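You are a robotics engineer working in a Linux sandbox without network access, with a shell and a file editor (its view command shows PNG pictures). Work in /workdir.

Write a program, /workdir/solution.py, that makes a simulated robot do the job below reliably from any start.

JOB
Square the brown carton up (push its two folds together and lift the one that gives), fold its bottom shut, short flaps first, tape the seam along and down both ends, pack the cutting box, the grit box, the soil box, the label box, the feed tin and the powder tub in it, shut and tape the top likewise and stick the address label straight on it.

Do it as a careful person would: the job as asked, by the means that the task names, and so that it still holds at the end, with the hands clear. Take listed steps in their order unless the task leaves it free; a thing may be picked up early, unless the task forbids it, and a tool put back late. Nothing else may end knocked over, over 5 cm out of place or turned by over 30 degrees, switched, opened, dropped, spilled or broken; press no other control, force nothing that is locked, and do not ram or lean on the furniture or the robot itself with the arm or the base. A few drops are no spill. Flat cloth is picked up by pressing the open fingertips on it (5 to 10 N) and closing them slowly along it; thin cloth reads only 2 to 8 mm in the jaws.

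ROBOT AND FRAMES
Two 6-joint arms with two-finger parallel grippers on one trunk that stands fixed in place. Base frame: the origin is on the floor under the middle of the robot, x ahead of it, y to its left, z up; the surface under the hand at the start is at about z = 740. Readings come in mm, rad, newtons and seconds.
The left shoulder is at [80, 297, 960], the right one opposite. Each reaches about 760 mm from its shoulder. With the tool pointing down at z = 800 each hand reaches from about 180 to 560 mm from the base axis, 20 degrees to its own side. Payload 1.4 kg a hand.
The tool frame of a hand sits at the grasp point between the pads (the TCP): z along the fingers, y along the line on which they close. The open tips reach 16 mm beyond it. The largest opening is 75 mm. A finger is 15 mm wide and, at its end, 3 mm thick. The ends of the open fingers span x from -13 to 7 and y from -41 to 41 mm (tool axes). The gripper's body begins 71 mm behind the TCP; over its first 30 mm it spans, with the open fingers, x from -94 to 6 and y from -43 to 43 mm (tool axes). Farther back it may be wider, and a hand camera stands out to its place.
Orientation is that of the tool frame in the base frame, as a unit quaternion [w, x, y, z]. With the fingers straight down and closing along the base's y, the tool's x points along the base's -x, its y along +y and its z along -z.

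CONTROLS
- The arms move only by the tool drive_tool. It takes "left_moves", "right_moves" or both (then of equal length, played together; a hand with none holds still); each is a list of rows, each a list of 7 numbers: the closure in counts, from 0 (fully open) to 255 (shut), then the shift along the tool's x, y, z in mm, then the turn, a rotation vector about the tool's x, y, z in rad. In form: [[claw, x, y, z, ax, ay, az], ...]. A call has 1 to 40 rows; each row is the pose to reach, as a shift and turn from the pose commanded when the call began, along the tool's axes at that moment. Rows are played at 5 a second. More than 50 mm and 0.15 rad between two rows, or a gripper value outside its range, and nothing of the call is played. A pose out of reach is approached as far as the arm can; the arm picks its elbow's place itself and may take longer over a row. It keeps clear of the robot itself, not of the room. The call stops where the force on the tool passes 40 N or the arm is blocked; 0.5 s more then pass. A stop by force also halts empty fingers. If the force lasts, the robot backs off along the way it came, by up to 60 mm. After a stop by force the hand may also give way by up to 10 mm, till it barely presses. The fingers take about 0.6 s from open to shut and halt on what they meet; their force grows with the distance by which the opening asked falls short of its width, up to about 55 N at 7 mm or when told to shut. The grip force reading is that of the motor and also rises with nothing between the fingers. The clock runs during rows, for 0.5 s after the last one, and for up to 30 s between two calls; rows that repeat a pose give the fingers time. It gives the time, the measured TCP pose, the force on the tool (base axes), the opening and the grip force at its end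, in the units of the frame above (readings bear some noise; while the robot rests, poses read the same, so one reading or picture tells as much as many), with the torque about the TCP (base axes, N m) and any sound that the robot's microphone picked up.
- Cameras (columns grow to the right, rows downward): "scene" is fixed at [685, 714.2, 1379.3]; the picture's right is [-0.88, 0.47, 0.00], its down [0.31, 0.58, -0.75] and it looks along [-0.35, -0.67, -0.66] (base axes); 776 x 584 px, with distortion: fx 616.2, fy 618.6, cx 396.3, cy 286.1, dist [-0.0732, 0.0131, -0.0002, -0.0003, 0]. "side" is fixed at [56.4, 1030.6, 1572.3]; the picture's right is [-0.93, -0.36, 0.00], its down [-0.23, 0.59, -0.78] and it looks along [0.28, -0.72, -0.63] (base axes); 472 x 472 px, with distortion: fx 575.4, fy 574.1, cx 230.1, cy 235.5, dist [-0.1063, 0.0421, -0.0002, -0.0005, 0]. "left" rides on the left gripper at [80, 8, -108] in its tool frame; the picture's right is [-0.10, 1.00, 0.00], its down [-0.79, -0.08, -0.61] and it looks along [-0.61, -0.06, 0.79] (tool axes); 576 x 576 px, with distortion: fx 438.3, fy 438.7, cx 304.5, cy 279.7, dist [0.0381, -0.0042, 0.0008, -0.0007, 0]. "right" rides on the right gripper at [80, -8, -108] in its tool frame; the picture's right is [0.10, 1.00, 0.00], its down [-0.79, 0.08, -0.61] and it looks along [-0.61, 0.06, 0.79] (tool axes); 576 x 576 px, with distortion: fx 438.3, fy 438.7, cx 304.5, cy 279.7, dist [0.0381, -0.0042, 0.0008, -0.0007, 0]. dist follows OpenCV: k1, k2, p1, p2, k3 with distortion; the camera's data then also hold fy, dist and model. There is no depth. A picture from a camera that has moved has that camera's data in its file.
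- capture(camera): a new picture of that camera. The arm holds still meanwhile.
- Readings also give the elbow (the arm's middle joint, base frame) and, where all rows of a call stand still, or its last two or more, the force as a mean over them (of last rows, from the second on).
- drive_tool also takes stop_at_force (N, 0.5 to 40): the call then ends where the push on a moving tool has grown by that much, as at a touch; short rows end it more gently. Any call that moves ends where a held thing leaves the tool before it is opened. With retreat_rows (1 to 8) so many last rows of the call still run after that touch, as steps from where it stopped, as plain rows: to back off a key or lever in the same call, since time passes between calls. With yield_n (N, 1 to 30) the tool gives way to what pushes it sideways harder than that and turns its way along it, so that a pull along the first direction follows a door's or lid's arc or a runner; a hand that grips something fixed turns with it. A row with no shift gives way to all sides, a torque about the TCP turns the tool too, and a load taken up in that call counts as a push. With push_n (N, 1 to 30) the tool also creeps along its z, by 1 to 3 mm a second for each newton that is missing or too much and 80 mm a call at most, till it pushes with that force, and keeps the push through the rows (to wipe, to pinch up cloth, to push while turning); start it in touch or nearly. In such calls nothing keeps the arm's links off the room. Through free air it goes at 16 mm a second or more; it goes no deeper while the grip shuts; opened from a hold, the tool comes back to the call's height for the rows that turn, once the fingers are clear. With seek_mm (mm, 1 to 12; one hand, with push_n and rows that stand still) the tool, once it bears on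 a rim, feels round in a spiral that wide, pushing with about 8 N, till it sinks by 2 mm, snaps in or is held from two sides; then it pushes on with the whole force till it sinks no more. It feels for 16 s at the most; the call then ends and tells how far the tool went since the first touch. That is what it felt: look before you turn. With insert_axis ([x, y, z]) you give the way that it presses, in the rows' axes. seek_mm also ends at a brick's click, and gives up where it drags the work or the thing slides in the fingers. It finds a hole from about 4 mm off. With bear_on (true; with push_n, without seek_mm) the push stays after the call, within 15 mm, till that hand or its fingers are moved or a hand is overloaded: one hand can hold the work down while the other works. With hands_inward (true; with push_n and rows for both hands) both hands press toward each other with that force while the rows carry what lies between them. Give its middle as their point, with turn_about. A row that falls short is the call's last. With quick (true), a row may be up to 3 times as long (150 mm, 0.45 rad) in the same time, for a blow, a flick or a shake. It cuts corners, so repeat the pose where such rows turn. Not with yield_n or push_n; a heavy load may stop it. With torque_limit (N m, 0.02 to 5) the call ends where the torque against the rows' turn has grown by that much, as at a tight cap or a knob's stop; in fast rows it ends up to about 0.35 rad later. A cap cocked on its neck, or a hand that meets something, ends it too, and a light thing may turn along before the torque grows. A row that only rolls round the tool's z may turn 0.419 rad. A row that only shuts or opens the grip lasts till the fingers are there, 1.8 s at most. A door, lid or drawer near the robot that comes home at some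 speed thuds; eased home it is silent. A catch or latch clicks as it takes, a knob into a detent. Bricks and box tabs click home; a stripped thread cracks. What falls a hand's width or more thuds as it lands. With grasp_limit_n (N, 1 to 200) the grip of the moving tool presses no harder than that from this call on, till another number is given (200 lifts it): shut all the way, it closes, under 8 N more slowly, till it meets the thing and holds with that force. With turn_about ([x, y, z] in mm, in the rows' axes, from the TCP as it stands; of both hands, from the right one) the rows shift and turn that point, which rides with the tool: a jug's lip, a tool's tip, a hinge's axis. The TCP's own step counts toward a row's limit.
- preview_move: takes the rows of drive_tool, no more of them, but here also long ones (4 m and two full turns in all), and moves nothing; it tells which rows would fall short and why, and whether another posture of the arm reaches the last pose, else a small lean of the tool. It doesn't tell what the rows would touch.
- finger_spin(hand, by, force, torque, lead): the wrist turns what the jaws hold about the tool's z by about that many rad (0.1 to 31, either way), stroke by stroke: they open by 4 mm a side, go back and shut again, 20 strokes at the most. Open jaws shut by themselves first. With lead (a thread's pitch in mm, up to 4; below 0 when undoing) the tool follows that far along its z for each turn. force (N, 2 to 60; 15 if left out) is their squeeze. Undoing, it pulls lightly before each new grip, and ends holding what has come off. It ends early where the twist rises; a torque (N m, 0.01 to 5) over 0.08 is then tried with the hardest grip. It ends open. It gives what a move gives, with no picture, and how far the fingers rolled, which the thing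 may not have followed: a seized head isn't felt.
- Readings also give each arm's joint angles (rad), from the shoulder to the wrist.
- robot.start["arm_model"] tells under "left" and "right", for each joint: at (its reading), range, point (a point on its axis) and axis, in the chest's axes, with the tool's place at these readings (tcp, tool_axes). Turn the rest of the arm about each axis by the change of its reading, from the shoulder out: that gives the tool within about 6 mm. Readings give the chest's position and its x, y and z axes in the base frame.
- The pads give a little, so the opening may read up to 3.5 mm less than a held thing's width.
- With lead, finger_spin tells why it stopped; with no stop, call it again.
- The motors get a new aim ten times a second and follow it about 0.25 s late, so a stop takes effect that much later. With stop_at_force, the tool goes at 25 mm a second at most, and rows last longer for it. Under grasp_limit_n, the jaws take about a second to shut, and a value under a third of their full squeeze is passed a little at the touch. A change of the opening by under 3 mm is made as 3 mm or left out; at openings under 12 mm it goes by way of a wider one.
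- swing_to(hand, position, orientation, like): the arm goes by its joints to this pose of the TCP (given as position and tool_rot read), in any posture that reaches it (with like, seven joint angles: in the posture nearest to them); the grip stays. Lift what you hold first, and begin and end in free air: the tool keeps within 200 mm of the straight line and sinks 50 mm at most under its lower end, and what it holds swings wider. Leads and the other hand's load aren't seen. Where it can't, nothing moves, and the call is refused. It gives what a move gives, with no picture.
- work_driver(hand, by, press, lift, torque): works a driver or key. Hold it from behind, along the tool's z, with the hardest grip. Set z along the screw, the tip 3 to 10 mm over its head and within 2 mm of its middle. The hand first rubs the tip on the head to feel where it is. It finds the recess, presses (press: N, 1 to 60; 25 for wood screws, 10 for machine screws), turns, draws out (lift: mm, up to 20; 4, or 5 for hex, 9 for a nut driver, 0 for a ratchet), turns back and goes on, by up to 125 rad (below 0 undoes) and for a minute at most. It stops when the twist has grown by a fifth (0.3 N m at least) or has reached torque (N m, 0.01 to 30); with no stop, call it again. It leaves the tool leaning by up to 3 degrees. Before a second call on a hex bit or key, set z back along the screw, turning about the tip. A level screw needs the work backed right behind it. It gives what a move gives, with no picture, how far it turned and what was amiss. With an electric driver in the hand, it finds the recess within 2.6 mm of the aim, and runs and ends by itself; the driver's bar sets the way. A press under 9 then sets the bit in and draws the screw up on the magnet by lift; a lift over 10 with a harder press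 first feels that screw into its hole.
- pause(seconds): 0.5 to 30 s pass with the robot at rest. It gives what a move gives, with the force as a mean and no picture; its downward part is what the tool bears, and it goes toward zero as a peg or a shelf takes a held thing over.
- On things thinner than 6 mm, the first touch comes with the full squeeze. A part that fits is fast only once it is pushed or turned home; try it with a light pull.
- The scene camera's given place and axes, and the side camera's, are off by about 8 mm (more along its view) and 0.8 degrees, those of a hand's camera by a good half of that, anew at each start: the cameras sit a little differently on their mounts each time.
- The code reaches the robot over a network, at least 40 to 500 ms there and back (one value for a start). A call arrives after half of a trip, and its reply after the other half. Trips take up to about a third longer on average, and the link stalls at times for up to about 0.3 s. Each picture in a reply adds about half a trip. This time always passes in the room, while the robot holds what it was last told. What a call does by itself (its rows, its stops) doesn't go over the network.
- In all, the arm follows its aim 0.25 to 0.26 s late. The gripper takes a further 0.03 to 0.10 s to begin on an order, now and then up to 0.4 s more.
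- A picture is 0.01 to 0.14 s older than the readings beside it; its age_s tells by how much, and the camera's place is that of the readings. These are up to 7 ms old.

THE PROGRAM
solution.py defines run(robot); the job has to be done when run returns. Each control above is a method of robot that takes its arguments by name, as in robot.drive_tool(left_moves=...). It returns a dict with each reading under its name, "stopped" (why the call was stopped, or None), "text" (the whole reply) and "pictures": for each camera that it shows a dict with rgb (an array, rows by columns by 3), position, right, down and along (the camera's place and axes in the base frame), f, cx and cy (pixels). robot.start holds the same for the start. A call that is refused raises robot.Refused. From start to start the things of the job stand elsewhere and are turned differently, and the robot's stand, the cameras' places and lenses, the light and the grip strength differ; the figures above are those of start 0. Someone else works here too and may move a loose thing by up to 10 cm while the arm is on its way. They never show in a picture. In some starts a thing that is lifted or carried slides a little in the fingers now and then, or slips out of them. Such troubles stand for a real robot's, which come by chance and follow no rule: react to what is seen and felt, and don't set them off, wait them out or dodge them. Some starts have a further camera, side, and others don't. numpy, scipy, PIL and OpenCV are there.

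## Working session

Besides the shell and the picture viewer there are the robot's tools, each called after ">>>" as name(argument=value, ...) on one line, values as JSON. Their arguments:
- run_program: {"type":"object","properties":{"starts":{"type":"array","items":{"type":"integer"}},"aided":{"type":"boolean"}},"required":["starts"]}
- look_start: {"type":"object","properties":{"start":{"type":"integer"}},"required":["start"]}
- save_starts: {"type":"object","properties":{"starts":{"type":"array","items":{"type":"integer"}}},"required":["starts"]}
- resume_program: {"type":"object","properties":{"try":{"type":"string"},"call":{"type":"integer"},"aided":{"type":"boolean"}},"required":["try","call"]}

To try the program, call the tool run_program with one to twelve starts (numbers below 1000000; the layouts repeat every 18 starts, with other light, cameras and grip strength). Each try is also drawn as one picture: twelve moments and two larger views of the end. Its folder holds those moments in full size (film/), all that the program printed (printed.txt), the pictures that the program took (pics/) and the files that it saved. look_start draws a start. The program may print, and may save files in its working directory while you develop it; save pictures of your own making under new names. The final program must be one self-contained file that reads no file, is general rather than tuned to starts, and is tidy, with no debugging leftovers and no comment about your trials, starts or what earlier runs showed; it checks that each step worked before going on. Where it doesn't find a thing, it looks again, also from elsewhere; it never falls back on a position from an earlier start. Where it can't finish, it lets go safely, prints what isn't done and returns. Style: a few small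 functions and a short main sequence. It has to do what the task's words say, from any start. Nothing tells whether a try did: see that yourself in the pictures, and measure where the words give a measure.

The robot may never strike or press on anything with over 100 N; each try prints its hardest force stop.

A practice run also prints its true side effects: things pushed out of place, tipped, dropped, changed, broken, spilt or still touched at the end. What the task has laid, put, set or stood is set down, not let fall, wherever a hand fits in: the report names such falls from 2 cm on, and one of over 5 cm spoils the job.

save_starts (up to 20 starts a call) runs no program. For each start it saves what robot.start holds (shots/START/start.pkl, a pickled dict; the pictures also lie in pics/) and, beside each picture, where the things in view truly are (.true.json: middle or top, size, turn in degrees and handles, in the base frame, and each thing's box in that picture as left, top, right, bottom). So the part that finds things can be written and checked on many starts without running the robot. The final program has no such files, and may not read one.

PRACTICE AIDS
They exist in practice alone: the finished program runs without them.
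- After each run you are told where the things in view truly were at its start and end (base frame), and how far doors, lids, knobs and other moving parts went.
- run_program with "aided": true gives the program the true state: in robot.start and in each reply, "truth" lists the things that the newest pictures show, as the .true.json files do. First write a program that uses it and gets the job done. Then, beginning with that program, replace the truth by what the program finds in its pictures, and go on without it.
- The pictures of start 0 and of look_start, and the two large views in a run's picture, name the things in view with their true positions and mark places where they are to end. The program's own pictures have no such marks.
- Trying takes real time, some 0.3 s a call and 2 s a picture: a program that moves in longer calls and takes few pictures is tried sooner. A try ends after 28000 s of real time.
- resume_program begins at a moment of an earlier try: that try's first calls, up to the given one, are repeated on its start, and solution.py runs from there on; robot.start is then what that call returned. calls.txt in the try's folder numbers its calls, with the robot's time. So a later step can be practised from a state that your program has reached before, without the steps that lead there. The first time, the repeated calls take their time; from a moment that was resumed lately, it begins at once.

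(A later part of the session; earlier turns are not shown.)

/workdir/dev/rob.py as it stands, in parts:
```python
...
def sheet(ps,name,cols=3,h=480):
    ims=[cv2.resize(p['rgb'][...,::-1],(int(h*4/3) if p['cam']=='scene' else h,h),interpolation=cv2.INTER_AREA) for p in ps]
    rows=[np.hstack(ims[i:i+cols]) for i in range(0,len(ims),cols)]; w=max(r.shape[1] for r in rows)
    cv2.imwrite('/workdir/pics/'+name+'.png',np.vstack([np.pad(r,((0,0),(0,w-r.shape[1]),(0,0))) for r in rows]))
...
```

View /workdir/pics/a.png

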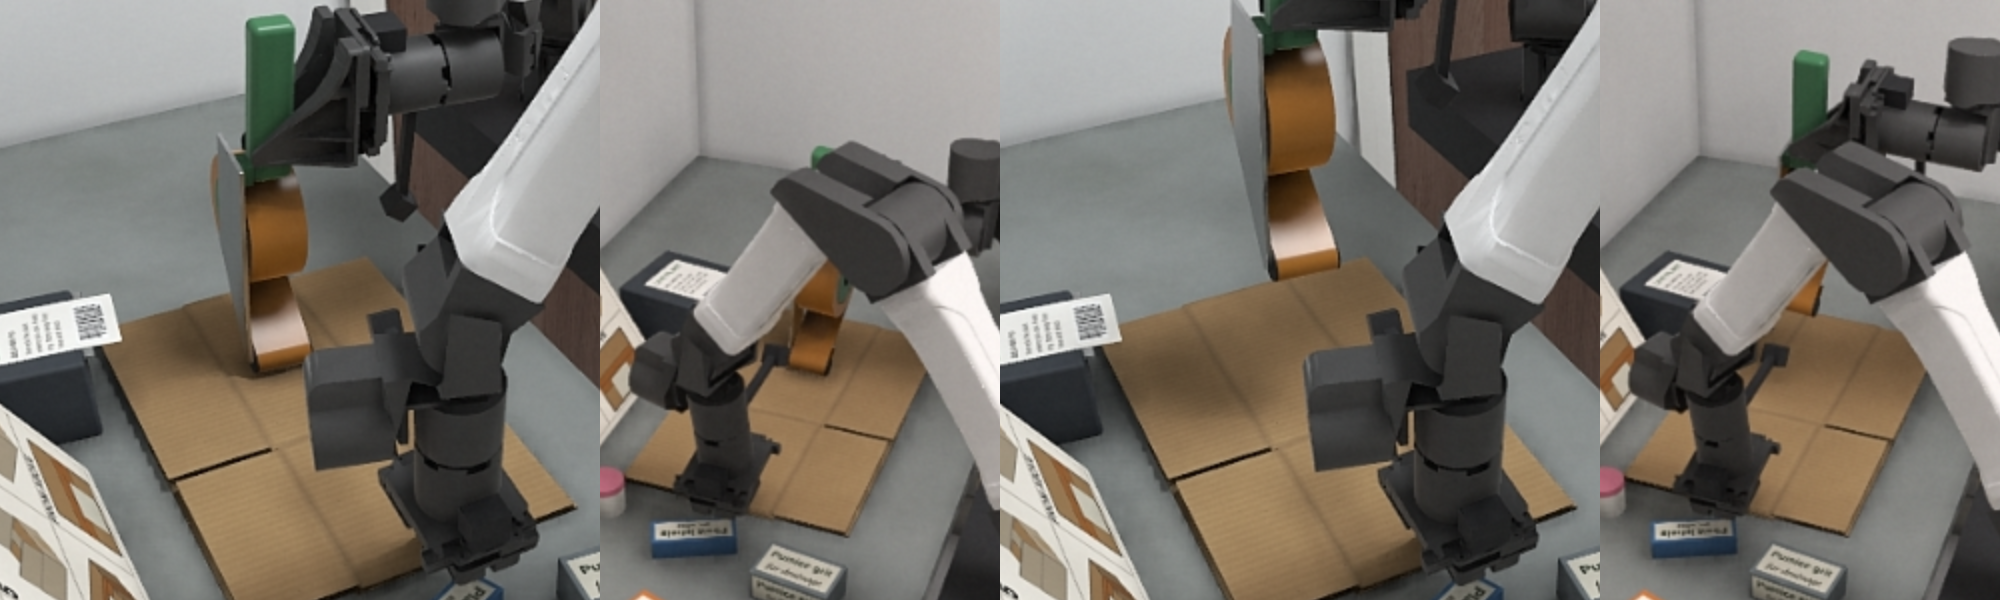

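```bash
cd /workdir; ls; ls dev; cat solution.py; cat dev/kin.py; cat dev/rob.py
```

```text
dev
pics
runs
shots
solution.py
start0
tab.py
__pycache__
ba.py
bot2.py
cal0.pkl
cal0.pkl.ba
calib.py
exp.py
fit1.py
fit2.py
fr.py
fr2.py
fr_2241.pkl
fr_2356.pkl
fr_2507.pkl
gauge.py
gun.pkl
kin.py
rob.py
shape.pkl
st_a.pkl
st_b.pkl
st_c.pkl
st_d.pkl
st_g.pkl
st_h.pkl
st_held.pkl
th0.npy
truecam.py
import sys; sys.path.insert(0,'/workdir/dev')
def run(robot):
    import contextlib, traceback
    with open('/workdir/dev/log.txt','a',buffering=1) as f, contextlib.redirect_stdout(f):
        try:
            import exp; exp.run(robot)
        except Exception: traceback.print_exc(file=f)
import numpy as np
from scipy.spatial.transform import Rotation as Ro
A=np.array
def unit(v): v=np.asarray(v,float); return v/np.linalg.norm(v)
def rot(v): return Ro.from_rotvec(np.asarray(v,float)).as_matrix()
def rv(R): return Ro.from_matrix(R).as_rotvec()
def pose(p,R=np.eye(3)):
    T=np.eye(4); T[:3,:3]=R; T[:3,3]=p; return T
def inv(T): return pose(-T[:3,:3].T@T[:3,3],T[:3,:3].T)
def app(T,P): return np.asarray(P,float)@T[:3,:3].T+T[:3,3]
def rx(a): c,s=np.cos(a),np.sin(a); return A([[1,0,0],[0,c,-s],[0,s,c]])
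def ry(a): c,s=np.cos(a),np.sin(a); return A([[c,0,s],[0,1,0],[-s,0,c]])
def rz(a): c,s=np.cos(a),np.sin(a); return A([[c,-s,0],[s,c,0],[0,0,1]])
def Rx(d): return rx(np.radians(d))
def Ry(d): return ry(np.radians(d))
def Rz(d): return rz(np.radians(d))
def aim(z,x):
    z=unit(z); x=unit(np.asarray(x,float)-z*np.dot(x,z)); return np.column_stack([x,np.cross(z,x),z])
DOWN=aim([0,0,-1],[-1,0,0]); FWD=aim([1,0,0],[0,0,-1])
def quat2R(q): return Ro.from_quat([q[1],q[2],q[3],q[0]]).as_matrix()
def R2quat(R): q=Ro.from_matrix(R).as_quat(); return [float(q[3]),float(q[0]),float(q[1]),float(q[2])]
SIDE={'left':1,'right':-1}
LO=A([-2.5,-1.536,.035,-1.536,-1.536,-2.059]); HI=A([2.5,2.059,3.054,1.536,1.536,2.059])
def canon(h,q):
    s=SIDE[h]; return A([-s*q[0],q[1],q[3],q[4],s*(q[5]-np.pi/2),-s*q[6]])
def uncanon(h,q):
    s=SIDE[h]; return [float(v) for v in (-s*q[0],q[1],0,q[2],q[3],s*q[4]+np.pi/2,-s*q[5])]
def links(h,q):
    T1=pose([60,300*SIDE[h],960],rz(q[0])); T2=T1@pose([20,0,0],ry(q[1])); T3=T2@pose([0,0,264],ry(q[2]-np.pi/2))
    T4=T3@pose([245,0,60],ry(q[3])); T5=T4@pose([74,0,0],rz(q[4])); T6=T5@pose([0,0,0],rx(q[5]))
    return [T1,T2,T3,T4,T5,T6,T6@pose([166.3,0,-44],FWD)]
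def fk(h,q): return links(h,q)[-1]
def ik(h,T):
    """joint angles, least margin to a limit in rad (<0: out of reach)"""
    W=app(T,[-44,0,-166.3])-[60,300*SIDE[h],960]; psi=np.arctan2(W[1],W[0])
    R=rz(-psi)@T[:3,:3]@FWD.T
    phi=np.arcsin(np.clip(R[1,0],-1,1)); th=np.arctan2(-R[2,0],R[0,0]); rho=np.arctan2(-R[1,2],R[1,1])
    r=np.hypot(W[0],W[1])-20-74*np.cos(th); z=W[2]+74*np.sin(th); d=np.hypot(r,z); a,b=264,np.hypot(245,60)
    c=(d*d-a*a-b*b)/(2*a*b); e=np.arccos(np.clip(c,-1,1))
    q2=np.arctan2(r,z)-np.arctan2(b*np.sin(e),a+b*np.cos(e)); q4=e+np.arctan2(60,245)
    q=A([psi,q2,q4,(th-q2-q4+np.pi/2+np.pi)%(2*np.pi)-np.pi,phi,rho])
    return q,min((q-LO).min(),(HI-q).min(),(a+b-d)/100)
from kin import *
import pickle, cv2, os
np.set_printoptions(precision=1,suppress=True,linewidth=170)
H=('left','right')
def between(T0,T1,f): return pose(T0[:3,3]+f*(T1[:3,3]-T0[:3,3]),T0[:3,:3]@rot(f*rv(T0[:3,:3].T@T1[:3,:3])))
def gap(T0,T1): return np.linalg.norm(T1[:3,3]-T0[:3,3]),np.linalg.norm(rv(T0[:3,:3].T@T1[:3,:3]))
def counts(w): return float(np.clip(255*(1-w/75.),0,255))
class Bot:
    def __init__(s,robot,state=None):
        s.robot=robot; s.r={}; s.take(robot.start); s.n=0; s.log=[]; s.mem={}
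        if state: s.__dict__.update(pickle.load(open(state,'rb')))
        else:
            s.cmd={h:s.T(h) for h in H}; s.w={h:75. for h in H}
    def save(s,name):
        pickle.dump({k:getattr(s,k) for k in('cmd','w','r','n','mem')},open(f'/workdir/dev/st_{name}.pkl','wb')); print('saved',name,'call',s.n)
    def call(s,f,**k):
        s.n+=1; r=getattr(s.robot,f)(**k); s.take(r); return r
    def take(s,r): s.r.update({k:v for k,v in r.items() if k!='pictures'})
    def T(s,h): return pose(s.r[h+'_position'],quat2R(s.r[h+'_tool_rot']))
    def q(s,h): return canon(h,s.r[h+'_joint angles'])
    def F(s,h): return A(s.r[h+'_ft_force'])
    def truth(s): return {t['name'].replace('brown carton ',''):t for t in s.r.get('truth',[])}
    def snap(s,c,name=None):
        p=s.call('capture',camera=c)['pictures'][c]
        if c in H: p['q']=s.q(c); p['T']=s.T(c); p['F']=s.F(c); p['cmd']=s.cmd[c]; p['w']=s.r[c+'_width']
        p['cam']=c; s.log.append(p)
        if name: cv2.imwrite(name+'.png',p['rgb'][...,::-1])
        return p
    def play(s,rows,**k):
        """rows: {hand:[(T,width)]}"""
        n=max(map(len,rows.values()))
        for i in range(0,n,40):
            part={h:[v[min(j,len(v)-1)] for j in range(i,min(n,i+40))] for h,v in rows.items()}; mv={}
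            for h,v in part.items():
                I=inv(s.cmd[h]); mv[h+'_moves']=[[counts(w),*map(float,(I@T)[:3,3]),*map(float,rv((I@T)[:3,:3]))] for T,w in v]
            r=s.call('drive_tool',**mv,**k)
            for h,v in part.items(): s.cmd[h],s.w[h]=v[-1]
            if r['stopped']:
                print('STOP',r['stopped'])
                for h in part: s.cmd[h]=s.T(h)
                return r['stopped']
    def go(s,left=None,right=None,v=150,av=.6,wl=None,wr=None,hold=0,**k):
        P={h:(list(p) if isinstance(p,(list,tuple)) else [p]) for h,p in zip(H,(left,right)) if p is not None}
        W={'left':wl,'right':wr}
        for h in H:
            if W[h] is not None: P.setdefault(h,[s.cmd[h]])
        m=max(map(len,P.values()))
        for h,p in P.items():
            P[h]=[s.cmd[h]]+p+[p[-1]]*(m-len(p))
            for T in p:
                q,mg=ik(h,T)
                if mg<0: print('REACH',h,T[:3,3],np.degrees(q),round(mg,2)); break
        t=np.cumsum([0]+[max(1e-6,*(max(g[0]/v,g[1]/av) for g in (gap(p[i],p[i+1]) for p in P.values()))) for i in range(m)])
        n=max(1,int(np.ceil(t[-1]*5))); u=np.interp(np.arange(1,n+1)/n*t[-1],t,np.arange(m+1)); rows={}
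        for h,p in P.items():
            w=s.w[h] if W[h] is None else W[h]
            rows[h]=[(between(p[min(int(x),m-1)],p[min(int(x),m-1)+1],x-min(int(x),m-1)),w) for x in u]; rows[h]+=[rows[h][-1]]*hold
        return s.play(rows,**k)
    def swing(s,h,T):
        q,mg=ik(h,T)
        if mg<0: print('REACH',h,T[:3,3],np.degrees(q),round(mg,2))
        r=s.call('swing_to',hand=h,position=[float(x) for x in T[:3,3]],orientation=R2quat(T[:3,:3]),like=uncanon(h,q))
        s.cmd[h]=T.copy()
        if r['stopped']: print('STOP swing',r['stopped']); s.cmd[h]=s.T(h)
    def joint(s,left=None,right=None,**k):
        P={}
        for h,T in zip(H,(left,right)):
            if T is not None:
                a=ik(h,s.cmd[h])[0]; b=ik(h,T)[0]; P[h]=[fk(h,a+(b-a)*f) for f in np.linspace(0,1,13)[1:]]
        return s.go(**P,**{'v':220,'av':.7,**k})
    def show(s,h,tag=''):
        T=s.T(h); c=s.cmd[h]
        print(tag,h[0],'p',T[:3,3],'err',T[:3,3]-c[:3,3],'rerr',np.degrees(rv(T[:3,:3]@c[:3,:3].T)),'F',s.F(h),'w',s.r[h+'_width'],s.r[h+'_grasp_force'])
def cam_pose(p): return pose(p['position'],np.column_stack([p['right'],p['down'],p['along']]))
def Kmat(p): return A([[p['f'],0,p['cx']],[0,p.get('fy',p['f']),p['cy']],[0,0,1]])
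def sheet(ps,name,cols=3,h=480):
    ims=[cv2.resize(p['rgb'][...,::-1],(int(h*4/3) if p['cam']=='scene' else h,h),interpolation=cv2.INTER_AREA) for p in ps]
    rows=[np.hstack(ims[i:i+cols]) for i in range(0,len(ims),cols)]; w=max(r.shape[1] for r in rows)
    cv2.imwrite('/workdir/pics/'+name+'.png',np.vstack([np.pad(r,((0,0),(0,w-r.shape[1]),(0,0))) for r in rows]))
MOUNT={h:pose([80,8*SIDE[h],-107.5],aim([-.609,-.06*SIDE[h],.791],[-.098*SIDE[h],.995,0])) for h in H}
def look_from(h,eye,target,up=None):
    """tool pose that puts the camera at eye with target in the upper middle of the picture"""
    best=None
    for a in range(0,360,10):
        d=unit(A(target,float)-eye); R=aim(d,[0.01,.02,1])@Rz(a)@Rx(-10); T=pose(eye,R)@inv(MOUNT[h]); q,m=ik(h,T)
        low=min(app(T,P)[2] for P in ([0,40,16],[0,-40,16],[-94,0,-71],[-44,0,-200]))
        sc=min(m,.3)-.05*abs(q[5])-max(0,830-low)/100
        if best is None or sc>best[0]: best=(sc,T,m)
    return best[1]
```

```bash
cd /workdir; cat dev/bot2.py; cat dev/exp.py; cat dev/calib.py
```

```text
from calib import *
DB=np.radians([.27,.57,.55,.45,.48,.39])
KP=A([80,80,80,10,10,10.])
def torques(h,q,P,F):
    Ls=links(h,q); ax=[Ls[0][:3,2],Ls[1][:3,1],Ls[2][:3,1],Ls[3][:3,1],Ls[4][:3,2],Ls[5][:3,0]]
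    return A([a@np.cross(P-L[:3,3],F)/1000 for a,L in zip(ax,Ls)])
def tip(p,R): return pose(A(p,float)-16*R[:,2],R)
def shift(T,*d): return pose(T[:3,3]+A(d,float),T[:3,:3])
class Bot2(Bot):
    def __init__(s,robot,state=None,th=None):
        Bot.__init__(s,robot); s.ff={h:np.zeros(3) for h in H}; s.push={}; s.ramp=40; s.at={h:A([0,0,12.]) for h in H}; np.set_printoptions(precision=1)
        if state: s.__dict__.update(pickle.load(open(f'/workdir/dev/st_{state}.pkl','rb'))); s.take(robot.start); return
        if th is None:
            th=np.load('/workdir/dev/th0.npy'); th[6:9]+=[3,-3,8.5]; th[21:24]+=[3,-3,8.5]
        s.th=th
        for h in H: Bot.swing(s,h,s.read(h))
        s.raw=dict(s.cmd); s.cmd={h:s.T(h) for h in H}; s.sg={h:np.zeros(6) for h in H}; s.fix={h:np.zeros(6) for h in H}
    def save(s,name):
        pickle.dump({k:getattr(s,k) for k in('ff','push','at','cmd','raw','sg','fix','th','w','r','n','mem')},open(f'/workdir/dev/st_{name}.pkl','wb')); print('saved',name,'call',s.n)
    def read(s,h): return Bot.T(s,h)
    def T(s,h):
        if not hasattr(s,'th'): return s.read(h)
        return true_pose(h,ik(h,s.read(h))[0],s.th[SL[h]])
    def snap(s,c,name=None):
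        p=Bot.snap(s,c,name)
        if c in H: p['Tt']=p['T']; p['T']=s.read(c)
        p['C']=place(p,s.th)
        if c not in H: p['C'][:3,3]+=[3,-3,8.5]
        return p
    def toq(s,h,T):
        y=s.th[SL[h]]; q=ik(h,pose(-y[6:9])@T)[0]; return q-y[:6]-SAG*weight_torque(h,q)
    def play(s,rows,**k):
        n=max(map(len,rows.values())); rows={h:[v[min(j,len(v)-1)] for j in range(n)] for h,v in rows.items()}
        for i in range(0,n,40):
            mv={}; end={}
            for h,v in rows.items():
                I=inv(s.raw[h]); q0=s.toq(h,s.cmd[h]); out=[]
                for T,w in v[i:i+40]:
                    q=s.toq(h,T); s.fix[h]=s.fix[h]*np.exp(-np.abs(q-q0)/.1)*np.where((q-q0)*s.fix[h]<0,np.exp(-np.abs(q-q0)/.003),1); s.sg[h]=np.clip(s.sg[h]+(q-q0)/.003,-1,1); q0=q
                    ff=s.ff[h]+(s.push.get(h,s.ff[h])-s.ff[h])*min(1,(len(out)+1)/min(40,n-i,s.ramp)); raw=fk(h,q+DB*s.sg[h]+s.fix[h]+torques(h,q,app(T,s.at[h]),ff)/KP); D=I@raw; out.append([counts(w),*map(float,D[:3,3]),*map(float,rv(D[:3,:3]))])
                s.ff[h]=ff; mv[h+'_moves']=out; end[h]=(raw,T,w)
            r=s.call('drive_tool',**mv,**k)
            for h,e in end.items(): s.raw[h],s.cmd[h],s.w[h]=e
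            extra=[l for l in r['text'].split('\n') if not l.startswith(('left_','right_','chest','clock','stops so far','left joints','right joints'))]
            if extra: print('  >',extra)
            if r['stopped']:
                for h in rows: s.raw[h]=s.read(h); s.cmd[h]=s.T(h); s.sg[h]*=0; s.ff[h]=np.zeros(3); s.push.pop(h,0)
                return r['stopped']
    def go(s,*a,**k): k['av']=min(k.get('av',.5),.55); k['v']=min(k.get('v',150),190); return Bot.go(s,*a,**k)
    def settle(s,*hs,tol=1.,n=5):
        for i in range(n):
            rows={}
            for h in hs or H:
                d,a=gap(s.T(h),s.cmd[h])
                if d<tol and a<tol*.008: continue
                q=ik(h,s.read(h))[0]; err=s.toq(h,s.cmd[h])-q; e=ik(h,s.raw[h])[0]-q-torques(h,q,app(s.cmd[h],s.at[h]),s.ff[h])/KP
                sg=np.sign(err); lag=np.where(np.abs(err)>.0008,sg*np.maximum(sg*e,.75*DB),e-err)
                s.sg[h]=np.clip(lag/DB,-1,1); s.fix[h]=lag-DB*s.sg[h]; rows[h]=[(s.cmd[h],s.w[h])]*2
            if not rows: return
            s.play(rows)
    def lag(s,h):
        """joint torque from the force reading, and command minus reading"""
        q=ik(h,s.read(h))[0]; Ls=links(h,q); ax=[Ls[0][:3,2],Ls[1][:3,1],Ls[2][:3,1],Ls[3][:3,1],Ls[4][:3,2],Ls[5][:3,0]]
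        F=A(s.r.get(h+'_mean force',s.F(h))); M=A(s.r[h+'_ft_torque']); tau=A([a@(M+np.cross(Ls[6][:3,3]-L[:3,3],F)/1000) for a,L in zip(ax,Ls)])
        return tau,ik(h,s.raw[h])[0]-q
    def state(s,tag='',cams=('scene',)):
        t={}
        for c in cams: s.snap(c); t.update(s.truth())
        s.mem.setdefault('truth',{}).update(t); c=t.get('brown carton',{})
        print(tag,'t',s.r['clock'],c.get('centre'),c.get('yaw'),c.get('tilt'),' '.join(f"{''.join(w[0] if w!='back' else 'k' for w in k.split())}={v['now']:.0f}" for k,v in sorted(t.items()) if 'now' in v)); return t
    def brief(s,*hs): print('   ',' | '.join(f"{h[0]} tip{app(s.T(h),[0,0,16]).round()} e{(s.T(h)[:3,3]-s.cmd[h][:3,3]).round()} r{np.degrees(rv(s.T(h)[:3,:3]@s.cmd[h][:3,:3].T)).round()} F{s.F(h).round()} w{s.r[h+'_width']:.0f}" for h in hs or H))
def about(P,R,off): return pose(A(P,float)-R@A(off,float),R)
def plan_view(p,z,x0,x1,y0,y1,k=3,C=None):
    """picture of the plane at height z: x upward, y leftward, k px per mm"""
    X,Y=np.meshgrid(np.arange(x1,x0,-1/k),np.arange(y1,y0,-1/k),indexing='ij'); P=np.c_[X.ravel(),Y.ravel(),np.full(X.size,z)]
    uv=proj(p,p['C'] if C is None else C,P).reshape(*X.shape,2).astype(np.float32); im=cv2.remap(p['rgb'][...,::-1],uv[...,0],uv[...,1],cv2.INTER_CUBIC)
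    return im
def grid(im,x0,x1,y0,y1,k=3,st=20):
    im=im.copy()
    for x in range(int(np.ceil(x0/st))*st,x1,st):
        cv2.putText(im,str(x),(2,int((x1-x)*k)),0,.35,(0,0,255))
        for y in range(int(np.ceil(y0/st))*st,y1,st): cv2.drawMarker(im,(int((y1-y)*k),int((x1-x)*k)),(0,255,255),0,3)
    for y in range(int(np.ceil(y0/st))*st,y1,st): cv2.putText(im,str(y),(int((y1-y)*k)-12,10),0,.35,(0,0,255))
    return im
X_,Y_,Z=np.eye(3)
def gun_pose(t): R=Rz(t['yaw']); return pose(A(t['centre'])+R@[141.5,-50.5,0],R)
GRIP=pose([-185,33,-2],aim([0,0,-1],[1,0,0]))
def gun_at(p,s,beta):
    s=unit(s); c,n=np.cos(np.radians(beta)),np.sin(np.radians(beta)); u=-c*s-n*Z; v=-n*s+c*Z
    return pose(p,np.column_stack([u,v,np.cross(u,v)]))
from bot2 import *
def run(robot):
    b=Bot2(robot,state='g'); h='right'
    def gun(tag):
        b.call('pause',seconds=.6); print(tag,app(b.T(h)@inv(GRIP),[0,0,0]),'F',A(b.r['right_mean force']),np.round(b.r['right_ft_torque'],2),'L',A(b.r['left_mean force']),b.truth().get('brown carton',{}).get('centre'))
    RL=Rx(-30)@Rz(90)@DOWN; b.joint(left=tip([429,110,800],Rx(-10)@Rz(90)@DOWN),wl=0); b.push['left']=-8*Z; b.go(left=tip([429,110,748],Rx(-10)@Rz(90)@DOWN),v=50)
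    P=inv(GRIP)[:3,3]; b.at[h]=P; b.push[h]=4*Z
    def to(y,z,F=0,be=80,**k): b.push[h]=(4-F)*Z; b.go(right=gun_at([425,y,z],Y_,be)@GRIP,**{'v':40,**k})
    to(-230,790); b.snap('scene'); gun('air'); to(-200,790); gun('air+');to(-230,790); gun('air-')
    to(-230,765); gun('touch'); to(-230,765,5,hold=3); gun('press')
    for y in (-220,-200,-170,-130): to(y,765,5); gun(y)
    b.snap('scene'); b.snap('side')
    to(-130,765,0,hold=2); gun('light')
    for y,z in ((-110,785),(-90,795),(-60,800),(-60,850),(-60,900)): to(y,z,0); gun(y)
    b.snap('scene'); b.snap('side'); b.save('h')
    for p in b.log: p['rgb']=cv2.resize(p['rgb'],None,fx=2,fy=2)
    cv2.imwrite('/workdir/pics/a.png',np.hstack([p['rgb'][100:700,300:900,::-1] if p['cam']=='scene' else p['rgb'][:600,300:700,::-1] for p in b.log[1:]]))
from ba import *
SAG=np.radians([0,.05,.03,.35,1.4,0])
def weight_torque(h,q):
    Ls=links(h,q); ms=[(1,[0,0,132],1.4),(2,[122,0,55],1.0),(3,[40,0,20],.45),(4,[0,0,0],.4),(5,[70,0,0],.7)]
    ax=[Ls[0][:3,2],Ls[1][:3,1],Ls[2][:3,1],Ls[3][:3,1],Ls[4][:3,2],Ls[5][:3,0]]
    out=np.zeros(6)
    for j in range(1,5):
        m=sum((app(Ls[k],c)-Ls[j][:3,3])*w for k,c,w in ms if k>=j); out[j]=9.81e-3*(ax[j][1]*m[0]-ax[j][0]*m[1])
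    return out
def nudge(x): return pose(x[:3],rot(x[3:6]))
def true_pose(h,q,y): return pose(y[6:9])@fk(h,q+y[:6]+SAG*weight_torque(h,q))
SL={'left':slice(0,15),'right':slice(15,30),'scene':slice(30,36),'side':slice(36,42)}
PRI=np.r_[np.tile(np.r_[np.radians([1.5,1.5,1.5,3,3,3]),[7]*3,[3.5]*3,[.007]*3],2),np.tile(np.r_[[10]*3,[.014]*3],2)]
def place(p,th):
    y=th[SL[p['cam']]]
    if p['cam'] not in H: return cam_pose(p)@nudge(y)
    if 'qq' not in p: p['qq']=ik(p['cam'],p['T'])[0]; p['qs']=p['qq']+SAG*weight_torque(p['cam'],p['qq'])
    return pose(y[6:9])@fk(p['cam'],p['qs']+y[:6])@nudge(y[9:])@inv(p['T'])@cam_pose(p)
def diff(a,b): return np.r_[a[:3,3]-b[:3,3],rv(a[:3,:3]@b[:3,:3].T)]
def kbundle(L,th,ci,pi,n,scales):
    th=th.copy(); C=A([place(p,th) for p in L]); P=points(C,ci,pi,n); N=len(C); K=len(P)
    Wv=np.diag(np.concatenate([1/np.repeat([.8,.002] if p['cam'] in H else [.05,1e-4],3)**2 for p in L]))
    for sc in scales:
        R=C[ci,:3,:3]; D=P[pi]-C[ci,:3,3]; Q=np.einsum('nji,nj->ni',R,D); z=np.maximum(Q[:,2:],20); e=(n-Q[:,:2]/z)*440
        Jq=np.zeros((len(n),2,3)); Jq[:,0,0]=Jq[:,1,1]=1; Jq[:,:,2]=-Q[:,:2]/z; Jp=(Jq*440/z[:,:,None])@R.transpose(0,2,1)
        Jc=np.concatenate([-Jp,Jp@skew(D)],2); w=1/(1+(e*e).sum(1)/sc**2)/max(.7,sc/3)**2
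        U=np.zeros((N,6,6)); V=np.zeros((K,3,3)); gc=np.zeros((N,6)); gp=np.zeros((K,3)); W=np.zeros((N,K,6,3))
        wc=Jc.transpose(0,2,1)*w[:,None,None]; wp=Jp.transpose(0,2,1)*w[:,None,None]
        np.add.at(U,ci,wc@Jc); np.add.at(V,pi,wp@Jp); np.add.at(gc,ci,(wc@e[...,None])[...,0]); np.add.at(gp,pi,(wp@e[...,None])[...,0]); W[ci,pi]=wc@Jp
        Vi=np.linalg.inv(V+1e-4*np.eye(3)); Y=(W@Vi).transpose(0,2,1,3).reshape(6*N,3*K); Wm=W.transpose(0,2,1,3).reshape(6*N,3*K)
        S=sp.block_diag(U).toarray()-Y@Wm.T; g=gc.ravel()-Y@gp.ravel()
        M=[place(p,th) for p in L]; r=np.concatenate([diff(m,c) for m,c in zip(M,C)]); Jm=np.zeros((6*N,42))
        for i,p in enumerate(L):
            for k in range(42)[SL[p['cam']]]: Jm[6*i:6*i+6,k]=diff(place(p,th+1e-4*np.eye(42)[k]),M[i])/1e-4
        Hs=np.block([[S+Wv,-Wv@Jm],[-Jm.T@Wv,Jm.T@Wv@Jm+np.diag(PRI**-2)]]); d=np.linalg.solve(Hs,np.r_[g+Wv@r,-Jm.T@Wv@r-th/PRI**2])
        dc=d[:6*N]; th+=d[6*N:]; P+=(Vi@(gp-(Wm.T@dc).reshape(K,3))[...,None])[...,0]
        for i,x in enumerate(dc.reshape(N,6)): C[i]=pose(C[i,:3,3]+x[:3],rot(x[3:])@C[i,:3,:3])
    return th,C,P,np.linalg.norm(e,axis=1)
def calibrate(L):
    feats(L); th=np.zeros(42)
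    ci,pi,n=tracks(L,[place(p,th) for p in L],.12,True); th,C,P,e=kbundle(L,th,ci,pi,n,(30,15,8,4,2,1,1))
    ci,pi,n=tracks(L,C,.005,False); th,C,P,e=kbundle(L,th,ci,pi,n,(4,2,1,.7,.7))
    return th,C,P,ci,pi,e
if __name__=='__main__':
    from gauge import gauge
    L,T=pickle.load(open('cal0.pkl','rb')); th,C,P,ci,pi,e=calibrate(L); print(np.median(e))
    for h in SL: y=th[SL[h]]; print(h,np.degrees(y[:6]) if h in H else '',y[-9:-6] if h in H else '',y[-6:-3],np.degrees(y[-3:]))
    gauge(L,T,C,P,ci,pi,e); np.save('th0.npy',th)
```

View /workdir/start0/pics/000_scene.png

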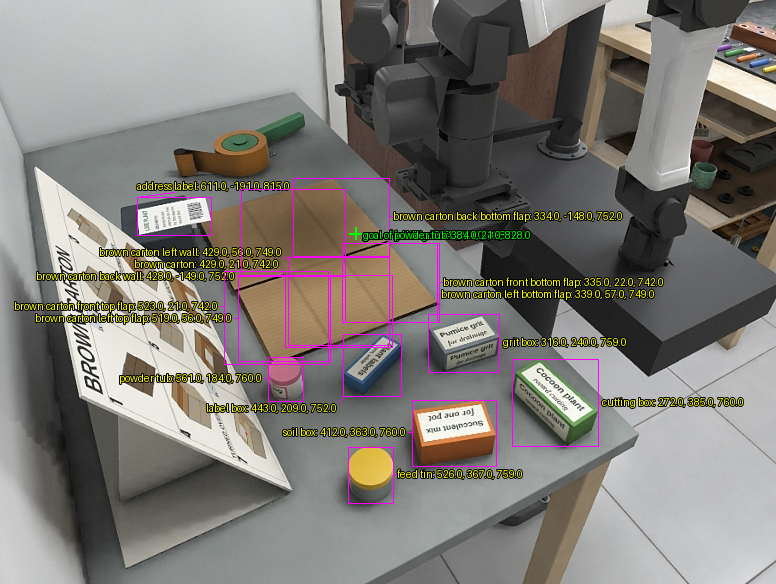

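```bash
cd /workdir; ls start0 start0/pics pics runs; cat shots/0/pics/*scene*.true.json 2>/dev/null | head -c 5000; ls shots/0 shots/0/pics; cat dev/ba.py
```

```text
pics:
a.png
b.png
m0.png
m1.png
m2.png

runs:
002_start0
003_start0
004_start0
005_start0
006_start0
007_start0
008_start0
009_start0
010_start0
011_start0
012_start0
012_start1
012_start2
013_start0
014_start0
015_start0
016_start0
017_start0
018_start0
019_start0
020_start0
021_start0
022_start0
023_start0
024_start0
025_start0
026_start0

start0:
pics

start0/pics:
000_left.json
000_left.png
000_right.json
000_right.png
000_scene.json
000_scene.png
000_side.json
000_side.png
{"time_s": 0.0, "things": [{"name": "brown carton", "centre": [429.0, 21.0, 742.0], "size": [240.0, 101.0, 4.0], "yaw": -90.0, "tilt": 0, "foot_top_z": [740.0, 743.0], "box": [285, 275, 392, 347]}, {"name": "cutting box", "centre": [272.0, 385.0, 760.0], "size": [105.0, 44.0, 40.0], "yaw": 95.0, "tilt": 0, "foot_top_z": [740.0, 780.0], "box": [512, 359, 598, 446]}, {"name": "brown carton inside", "top": [384.0, 21.0, 828.0], "size": [228.0, 158.0], "yaw": -90.0}, {"name": "grit box", "centre": [316.0, 240.0, 759.0], "size": [85.0, 52.0, 38.0], "yaw": 174.0, "tilt": 0, "foot_top_z": [740.0, 778.0], "box": [428, 314, 499, 372]}, {"name": "soil box", "centre": [412.0, 363.0, 760.0], "size": [90.0, 54.0, 40.0], "yaw": -18.0, "tilt": 0, "foot_top_z": [740.0, 780.0], "box": [412, 400, 496, 466]}, {"name": "label box", "centre": [443.0, 209.0, 752.0], "size": [90.0, 34.0, 24.0], "yaw": 26.0, "tilt": 0, "foot_top_z": [740.0, 764.0], "box": [343, 334, 401, 396]}, {"name": "feed tin", "centre": [526.0, 367.0, 759.0], "size": [51.0, 51.0, 38.0], "yaw": 14.0, "tilt": 0, "foot_top_z": [740.0, 778.0], "box": [348, 447, 393, 503]}, {"name": "powder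 tub", "centre": [561.0, 184.0, 760.0], "size": [43.0, 43.0, 40.0], "yaw": 93.0, "tilt": 0, "foot_top_z": [740.0, 780.0], "box": [268, 357, 303, 401]}, {"name": "address label", "centre": [611.0, -191.0, 815.0], "size": [76.0, 114.0, 0.0], "yaw": -98.0, "tilt": 0, "foot_top_z": [814.0, 816.0], "box": [137, 197, 211, 235]}, {"name": "brown carton front bottom flap", "centre": [335.0, 22.0, 742.0], "handles": [[301.0, 61.0, 742.0]], "moves": "turns", "axis": [0.01, 1.0, 0.0], "pivot": [378.0, 21.0, 742.0], "now": 0.0, "shut_open": [90.0, 0.0], "box": [345, 243, 439, 322]}, {"name": "brown carton left bottom flap", "centre": [339.0, 57.0, 749.0], "handles": [[304.0, 30.0, 750.0]], "moves": "turns", "axis": [-0.01, -1.0, 0.03], "pivot": [383.0, 57.0, 749.0], "now": 0.0, "shut_open": [90.0, 0.0], "box": [342, 243, 437, 322]}, {"name": "brown carton back bottom flap", "centre": [334.0, -148.0, 752.0], "handles": [[299.0, -187.0, 752.0]], "moves": "turns", "axis": [-0.01, -1.0, 0.0], "pivot": [378.0, -148.0, 752.0], "now": 0.0, "shut_open": [90.0, 0.0], "box": [293, 178, 389, 256]}, {"name": "brown carton left wall", "centre": [429.0, 56.0, 749.0], "moves": "turns", "axis": [-1.0, 0.01, 0.0], "pivot": [429.0, -29.0, 750.0], "now": 2.0, "shut_open": [90.0, 0.0], "box": [288, 257, 389, 345]}, {"name": "brown carton back wall", "centre": [428.0, -149.0, 752.0], "moves": "turns", "axis": [-1.0, 0.01, 0.0], "pivot": [428.0, -269.0, 750.0], "now": 178.0, "shut_open": [90.0, 0.0], "box": [241, 189, 345, 276]}, {"name": "brown carton left top flap", "centre": [519.0, 56.0, 749.0], "handles": [[554.0, 56.0, 749.0]], "moves": "turns", "axis": [0.01, 1.0, -0.03], "pivot": [476.0, 56.0, 749.0], "now": 0.0, "shut_open": [90.0, 0.0], "box": [238, 275, 330, 361]}, {"name": "brown carton front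 top flap", "centre": [523.0, 21.0, 742.0], "handles": [[558.0, 21.0, 742.0]], "moves": "turns", "axis": [-0.01, -1.0, 0.0], "pivot": [480.0, 21.0, 742.0], "now": 0.0, "shut_open": [90.0, 0.0], "box": [224, 271, 328, 364]}]}shots/0:
pics
start.pkl

shots/0/pics:
000_left.json
000_left.png
000_left.true.json
000_right.json
000_right.png
000_right.true.json
000_scene.json
000_scene.png
000_scene.true.json
000_side.json
000_side.png
000_side.true.json
from rob import *
import scipy.sparse as sp, itertools, time
def rays(p,uv):
    return cv2.undistortPoints(np.asarray(uv,float).reshape(-1,1,2),Kmat(p),A(p['dist'],float)).reshape(-1,2)
def proj(p,C,P):
    Q=app(inv(C),P); return cv2.projectPoints(Q.reshape(-1,1,3),np.zeros(3),np.zeros(3),Kmat(p),A(p['dist'],float))[0].reshape(-1,2)
def feats(L):
    sift=cv2.SIFT_create(1500,contrastThreshold=.02); M={}
    for h in H:
        ims=[p['rgb'].mean(2) for p in L if p['cam']==h]
        if ims:
            m=(np.percentile(ims,85,axis=0)<100); m[:200]=0; m[480:]=1
            M[h]=(1-cv2.dilate(m.astype(np.uint8),np.ones((15,15))))*255
    for p in L:
        g=cv2.cvtColor(p['rgb'],cv2.COLOR_RGB2GRAY); k,d=sift.detectAndCompute(g,M.get(p['cam']))
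        p['uv']=A([x.pt for x in k])-.25; p['n']=rays(p,p['uv']); p['d']=np.sqrt(d/d.sum(1,keepdims=True))
def tri(C1,n1,C2,n2):
    a=np.c_[n1,np.ones(len(n1))]@C1[:3,:3].T; b=np.c_[n2,np.ones(len(n2))]@C2[:3,:3].T
    a/=np.linalg.norm(a,axis=1)[:,None]; b/=np.linalg.norm(b,axis=1)[:,None]; t=C2[:3,3]-C1[:3,3]
    c=(a*b).sum(1); s=(a@t-c*(b@t))/(1-c*c+1e-9); u=(c*(a@t)-b@t)/(1-c*c+1e-9)
    P=C1[:3,3]+a*s[:,None]; Q=C2[:3,3]+b*u[:,None]
    return (P+Q)/2,np.where((s>60)&(u>60),np.linalg.norm(P-Q,axis=1)/np.sqrt(s*s+u*u),9)
def tracks(L,C,tol,ransac):
    par={}
    def find(x):
        while par.setdefault(x,x)!=x: x=par[x]
        return x
    for i,j in itertools.combinations(range(len(L)),2):
        S=L[i]['d']@L[j]['d'].T; D=np.sqrt(np.maximum(2-2*S,0)); b=D.argmin(1); a=np.arange(len(b)); d2=np.partition(D,1,axis=1)
        ok=(D.argmin(0)[b]==a)&(d2[:,0]<.8*d2[:,1])&(d2[:,0]<.5); a,b=a[ok],b[ok]
        if len(a)<8: continue
        P,e=tri(C[i],L[i]['n'][a],C[j],L[j]['n'][b]); ok=(e<tol)&(P[:,2]>600)&(P[:,0]>150)&(np.abs(P).max(1)<1300); a,b=a[ok],b[ok]
        if ransac:
            if len(a)<15: continue
            E,m=cv2.findEssentialMat(L[i]['n'][a],L[j]['n'][b],np.eye(3),cv2.RANSAC,.999,.002); m=m.ravel()>0; a,b=a[m],b[m]
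            if len(a)<15: continue
        for x,y in zip(a,b): par[find((i,x))]=find((j,y))
    G={}
    for x in list(par): G.setdefault(find(x),[]).append(x)
    G=[g for g in G.values() if len(g)>=3 and len({i for i,_ in g})==len(g)]
    return A([i for g in G for i,_ in g]),A([k for k,g in enumerate(G) for _ in g]),A([L[i]['n'][x] for g in G for i,x in g])
def skew(v): return np.cross(np.eye(3),np.asarray(v)[...,None,:])
def points(C,ci,pi,n):
    C=A(C); d=np.einsum('nij,nj->ni',C[ci,:3,:3],np.c_[n,np.ones(len(n))]); d/=np.linalg.norm(d,axis=1)[:,None]
    M=np.eye(3)-d[:,:,None]*d[:,None]; S=np.zeros((pi.max()+1,3,3)); r=np.zeros((pi.max()+1,3))
    np.add.at(S,pi,M); np.add.at(r,pi,np.einsum('nij,nj->ni',M,C[ci,:3,3])); return np.linalg.solve(S+1e-6*np.eye(3),r[...,None])[...,0]
def bundle(C0,C,ci,pi,n,fixed={},sig=(15,.08),scales=(20,10,5,5,3,2,2,1,1,1,.7,.7,.7,.7)):
    C=A(C); P=points(C,ci,pi,n); N=len(C); K=len(P)
    for k,x in fixed.items(): P[k]=x
    for sc in scales:
        R=C[ci,:3,:3]; D=P[pi]-C[ci,:3,3]; Q=np.einsum('nji,nj->ni',R,D); z=np.maximum(Q[:,2:],20); e=(n-Q[:,:2]/z)*440
        Jq=np.zeros((len(n),2,3)); Jq[:,0,0]=Jq[:,1,1]=1; Jq[:,:,2]=-Q[:,:2]/z; Jp=(Jq*440/z[:,:,None])@R.transpose(0,2,1)
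        Jc=np.concatenate([-Jp,Jp@skew(D)],2); w=1/(1+(e*e).sum(1)/sc**2)/.5**2
        U=np.zeros((N,6,6)); V=np.zeros((K,3,3)); gc=np.zeros((N,6)); gp=np.zeros((K,3)); W=np.zeros((N,K,6,3))
        wc=Jc.transpose(0,2,1)*w[:,None,None]; wp=Jp.transpose(0,2,1)*w[:,None,None]
        np.add.at(U,ci,wc@Jc); np.add.at(V,pi,wp@Jp); np.add.at(gc,ci,(wc@e[...,None])[...,0]); np.add.at(gp,pi,(wp@e[...,None])[...,0]); W[ci,pi]=wc@Jp
        V+=1e-4*np.eye(3)
        for k,x in fixed.items(): V[k]+=np.eye(3)*2; gp[k]+=2*(x-P[k])
        pr=1/np.repeat(sig,3)**2
        for i in range(N): U[i]+=np.diag(pr); gc[i]+=pr*np.r_[C0[i][:3,3]-C[i,:3,3],rv(C0[i][:3,:3]@C[i,:3,:3].T)]
        Vi=np.linalg.inv(V); Y=(W@Vi).transpose(0,2,1,3).reshape(6*N,3*K); Wm=W.transpose(0,2,1,3).reshape(6*N,3*K)
        S=sp.block_diag(U).toarray()-Y@Wm.T; dc=np.linalg.solve(S,gc.ravel()-Y@gp.ravel())
        P+=(Vi@(gp-(Wm.T@dc).reshape(K,3))[...,None])[...,0]
        for i,d in enumerate(dc.reshape(N,6)): C[i]=pose(C[i,:3,3]+d[:3],rot(d[3:])@C[i,:3,:3])
    return C,P,np.linalg.norm(e,axis=1)
if __name__=='__main__':
    import sys
    L,T=pickle.load(open(sys.argv[1],'rb')); t=time.time(); feats(L); C0=[cam_pose(p) for p in L]
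    ci,pi,n=tracks(L,C0,.12,True); C,P,e=bundle(C0,C0,ci,pi,n); print(len(P),np.median(e),time.time()-t)
    ci,pi,n=tracks(L,C,.004,False); C,P,e=bundle(C0,C,ci,pi,n,scales=(3,2,1,1,.7,.7,.7,.7)); print(len(P),np.median(e),(e<1).mean())
    cnt=np.bincount(ci[e<1],minlength=len(L))
    for p,c,c0,k in list(zip(L,C,C0,cnt))[::2]: print(p['cam'],k,c[:3,3]-c0[:3,3],np.degrees(rv(c[:3,:3]@c0[:3,:3].T)))
    pickle.dump((C,P,ci,pi,n,e),open(sys.argv[1]+'.ba','wb'))
```

```bash
cd /workdir/dev; python -c "
from rob import *
G=pickle.load(open('gun.pkl','rb'))
L=G[0] if isinstance(G,tuple) else G
print(len(L),[p['cam'] for p in L])
sheet([p for p in L if p['cam']=='right'][:6],'a',3,560)
"; ls ../runs/026_start0 ../runs/026_start0/*/ | head -60; cat ../runs/026_start0/*.txt | tail -30
```

```text
7 ['right', 'right', 'right', 'right', 'right', 'right', 'right']
../runs/026_start0:
calls.txt
film
film.png
pics
printed.txt
solution.py

../runs/026_start0/film/:
00_0s.png
01_7s.png
02_25s.png
03_31s.png
04_34s.png
05_40s.png
06_51s.png
07_56s.png
08_56s.png
09_61s.png
10_73s.png
11_73s.png

../runs/026_start0/pics/:
020_side.json
020_side.png
025_scene.json
025_scene.png
047_scene.json
047_scene.png
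048_side.json
048_side.png
063_scene.json
063_scene.png
064_side.json
064_side.png
24 39.7 s drive_tool
25 40.9 s pause
26 42.3 s drive_tool
27 43.5 s pause
28 44.9 s drive_tool
29 46.1 s pause
30 47.1 s drive_tool
31 48.3 s pause
32 49.6 s drive_tool
33 50.8 s pause
34 52.2 s drive_tool
35 53.3 s pause
36 54.9 s drive_tool
37 56.1 s pause
38 56.2 s capture
39 56.4 s capture
40 57.6 s drive_tool
41 58.8 s pause
42 60.2 s drive_tool
43 61.4 s pause
44 62.6 s drive_tool
45 63.8 s pause
46 65.2 s drive_tool
47 66.4 s pause
48 68.4 s drive_tool
49 69.6 s pause
50 71.6 s drive_tool
51 72.8 s pause
52 72.9 s capture
53 73.0 s capture
```

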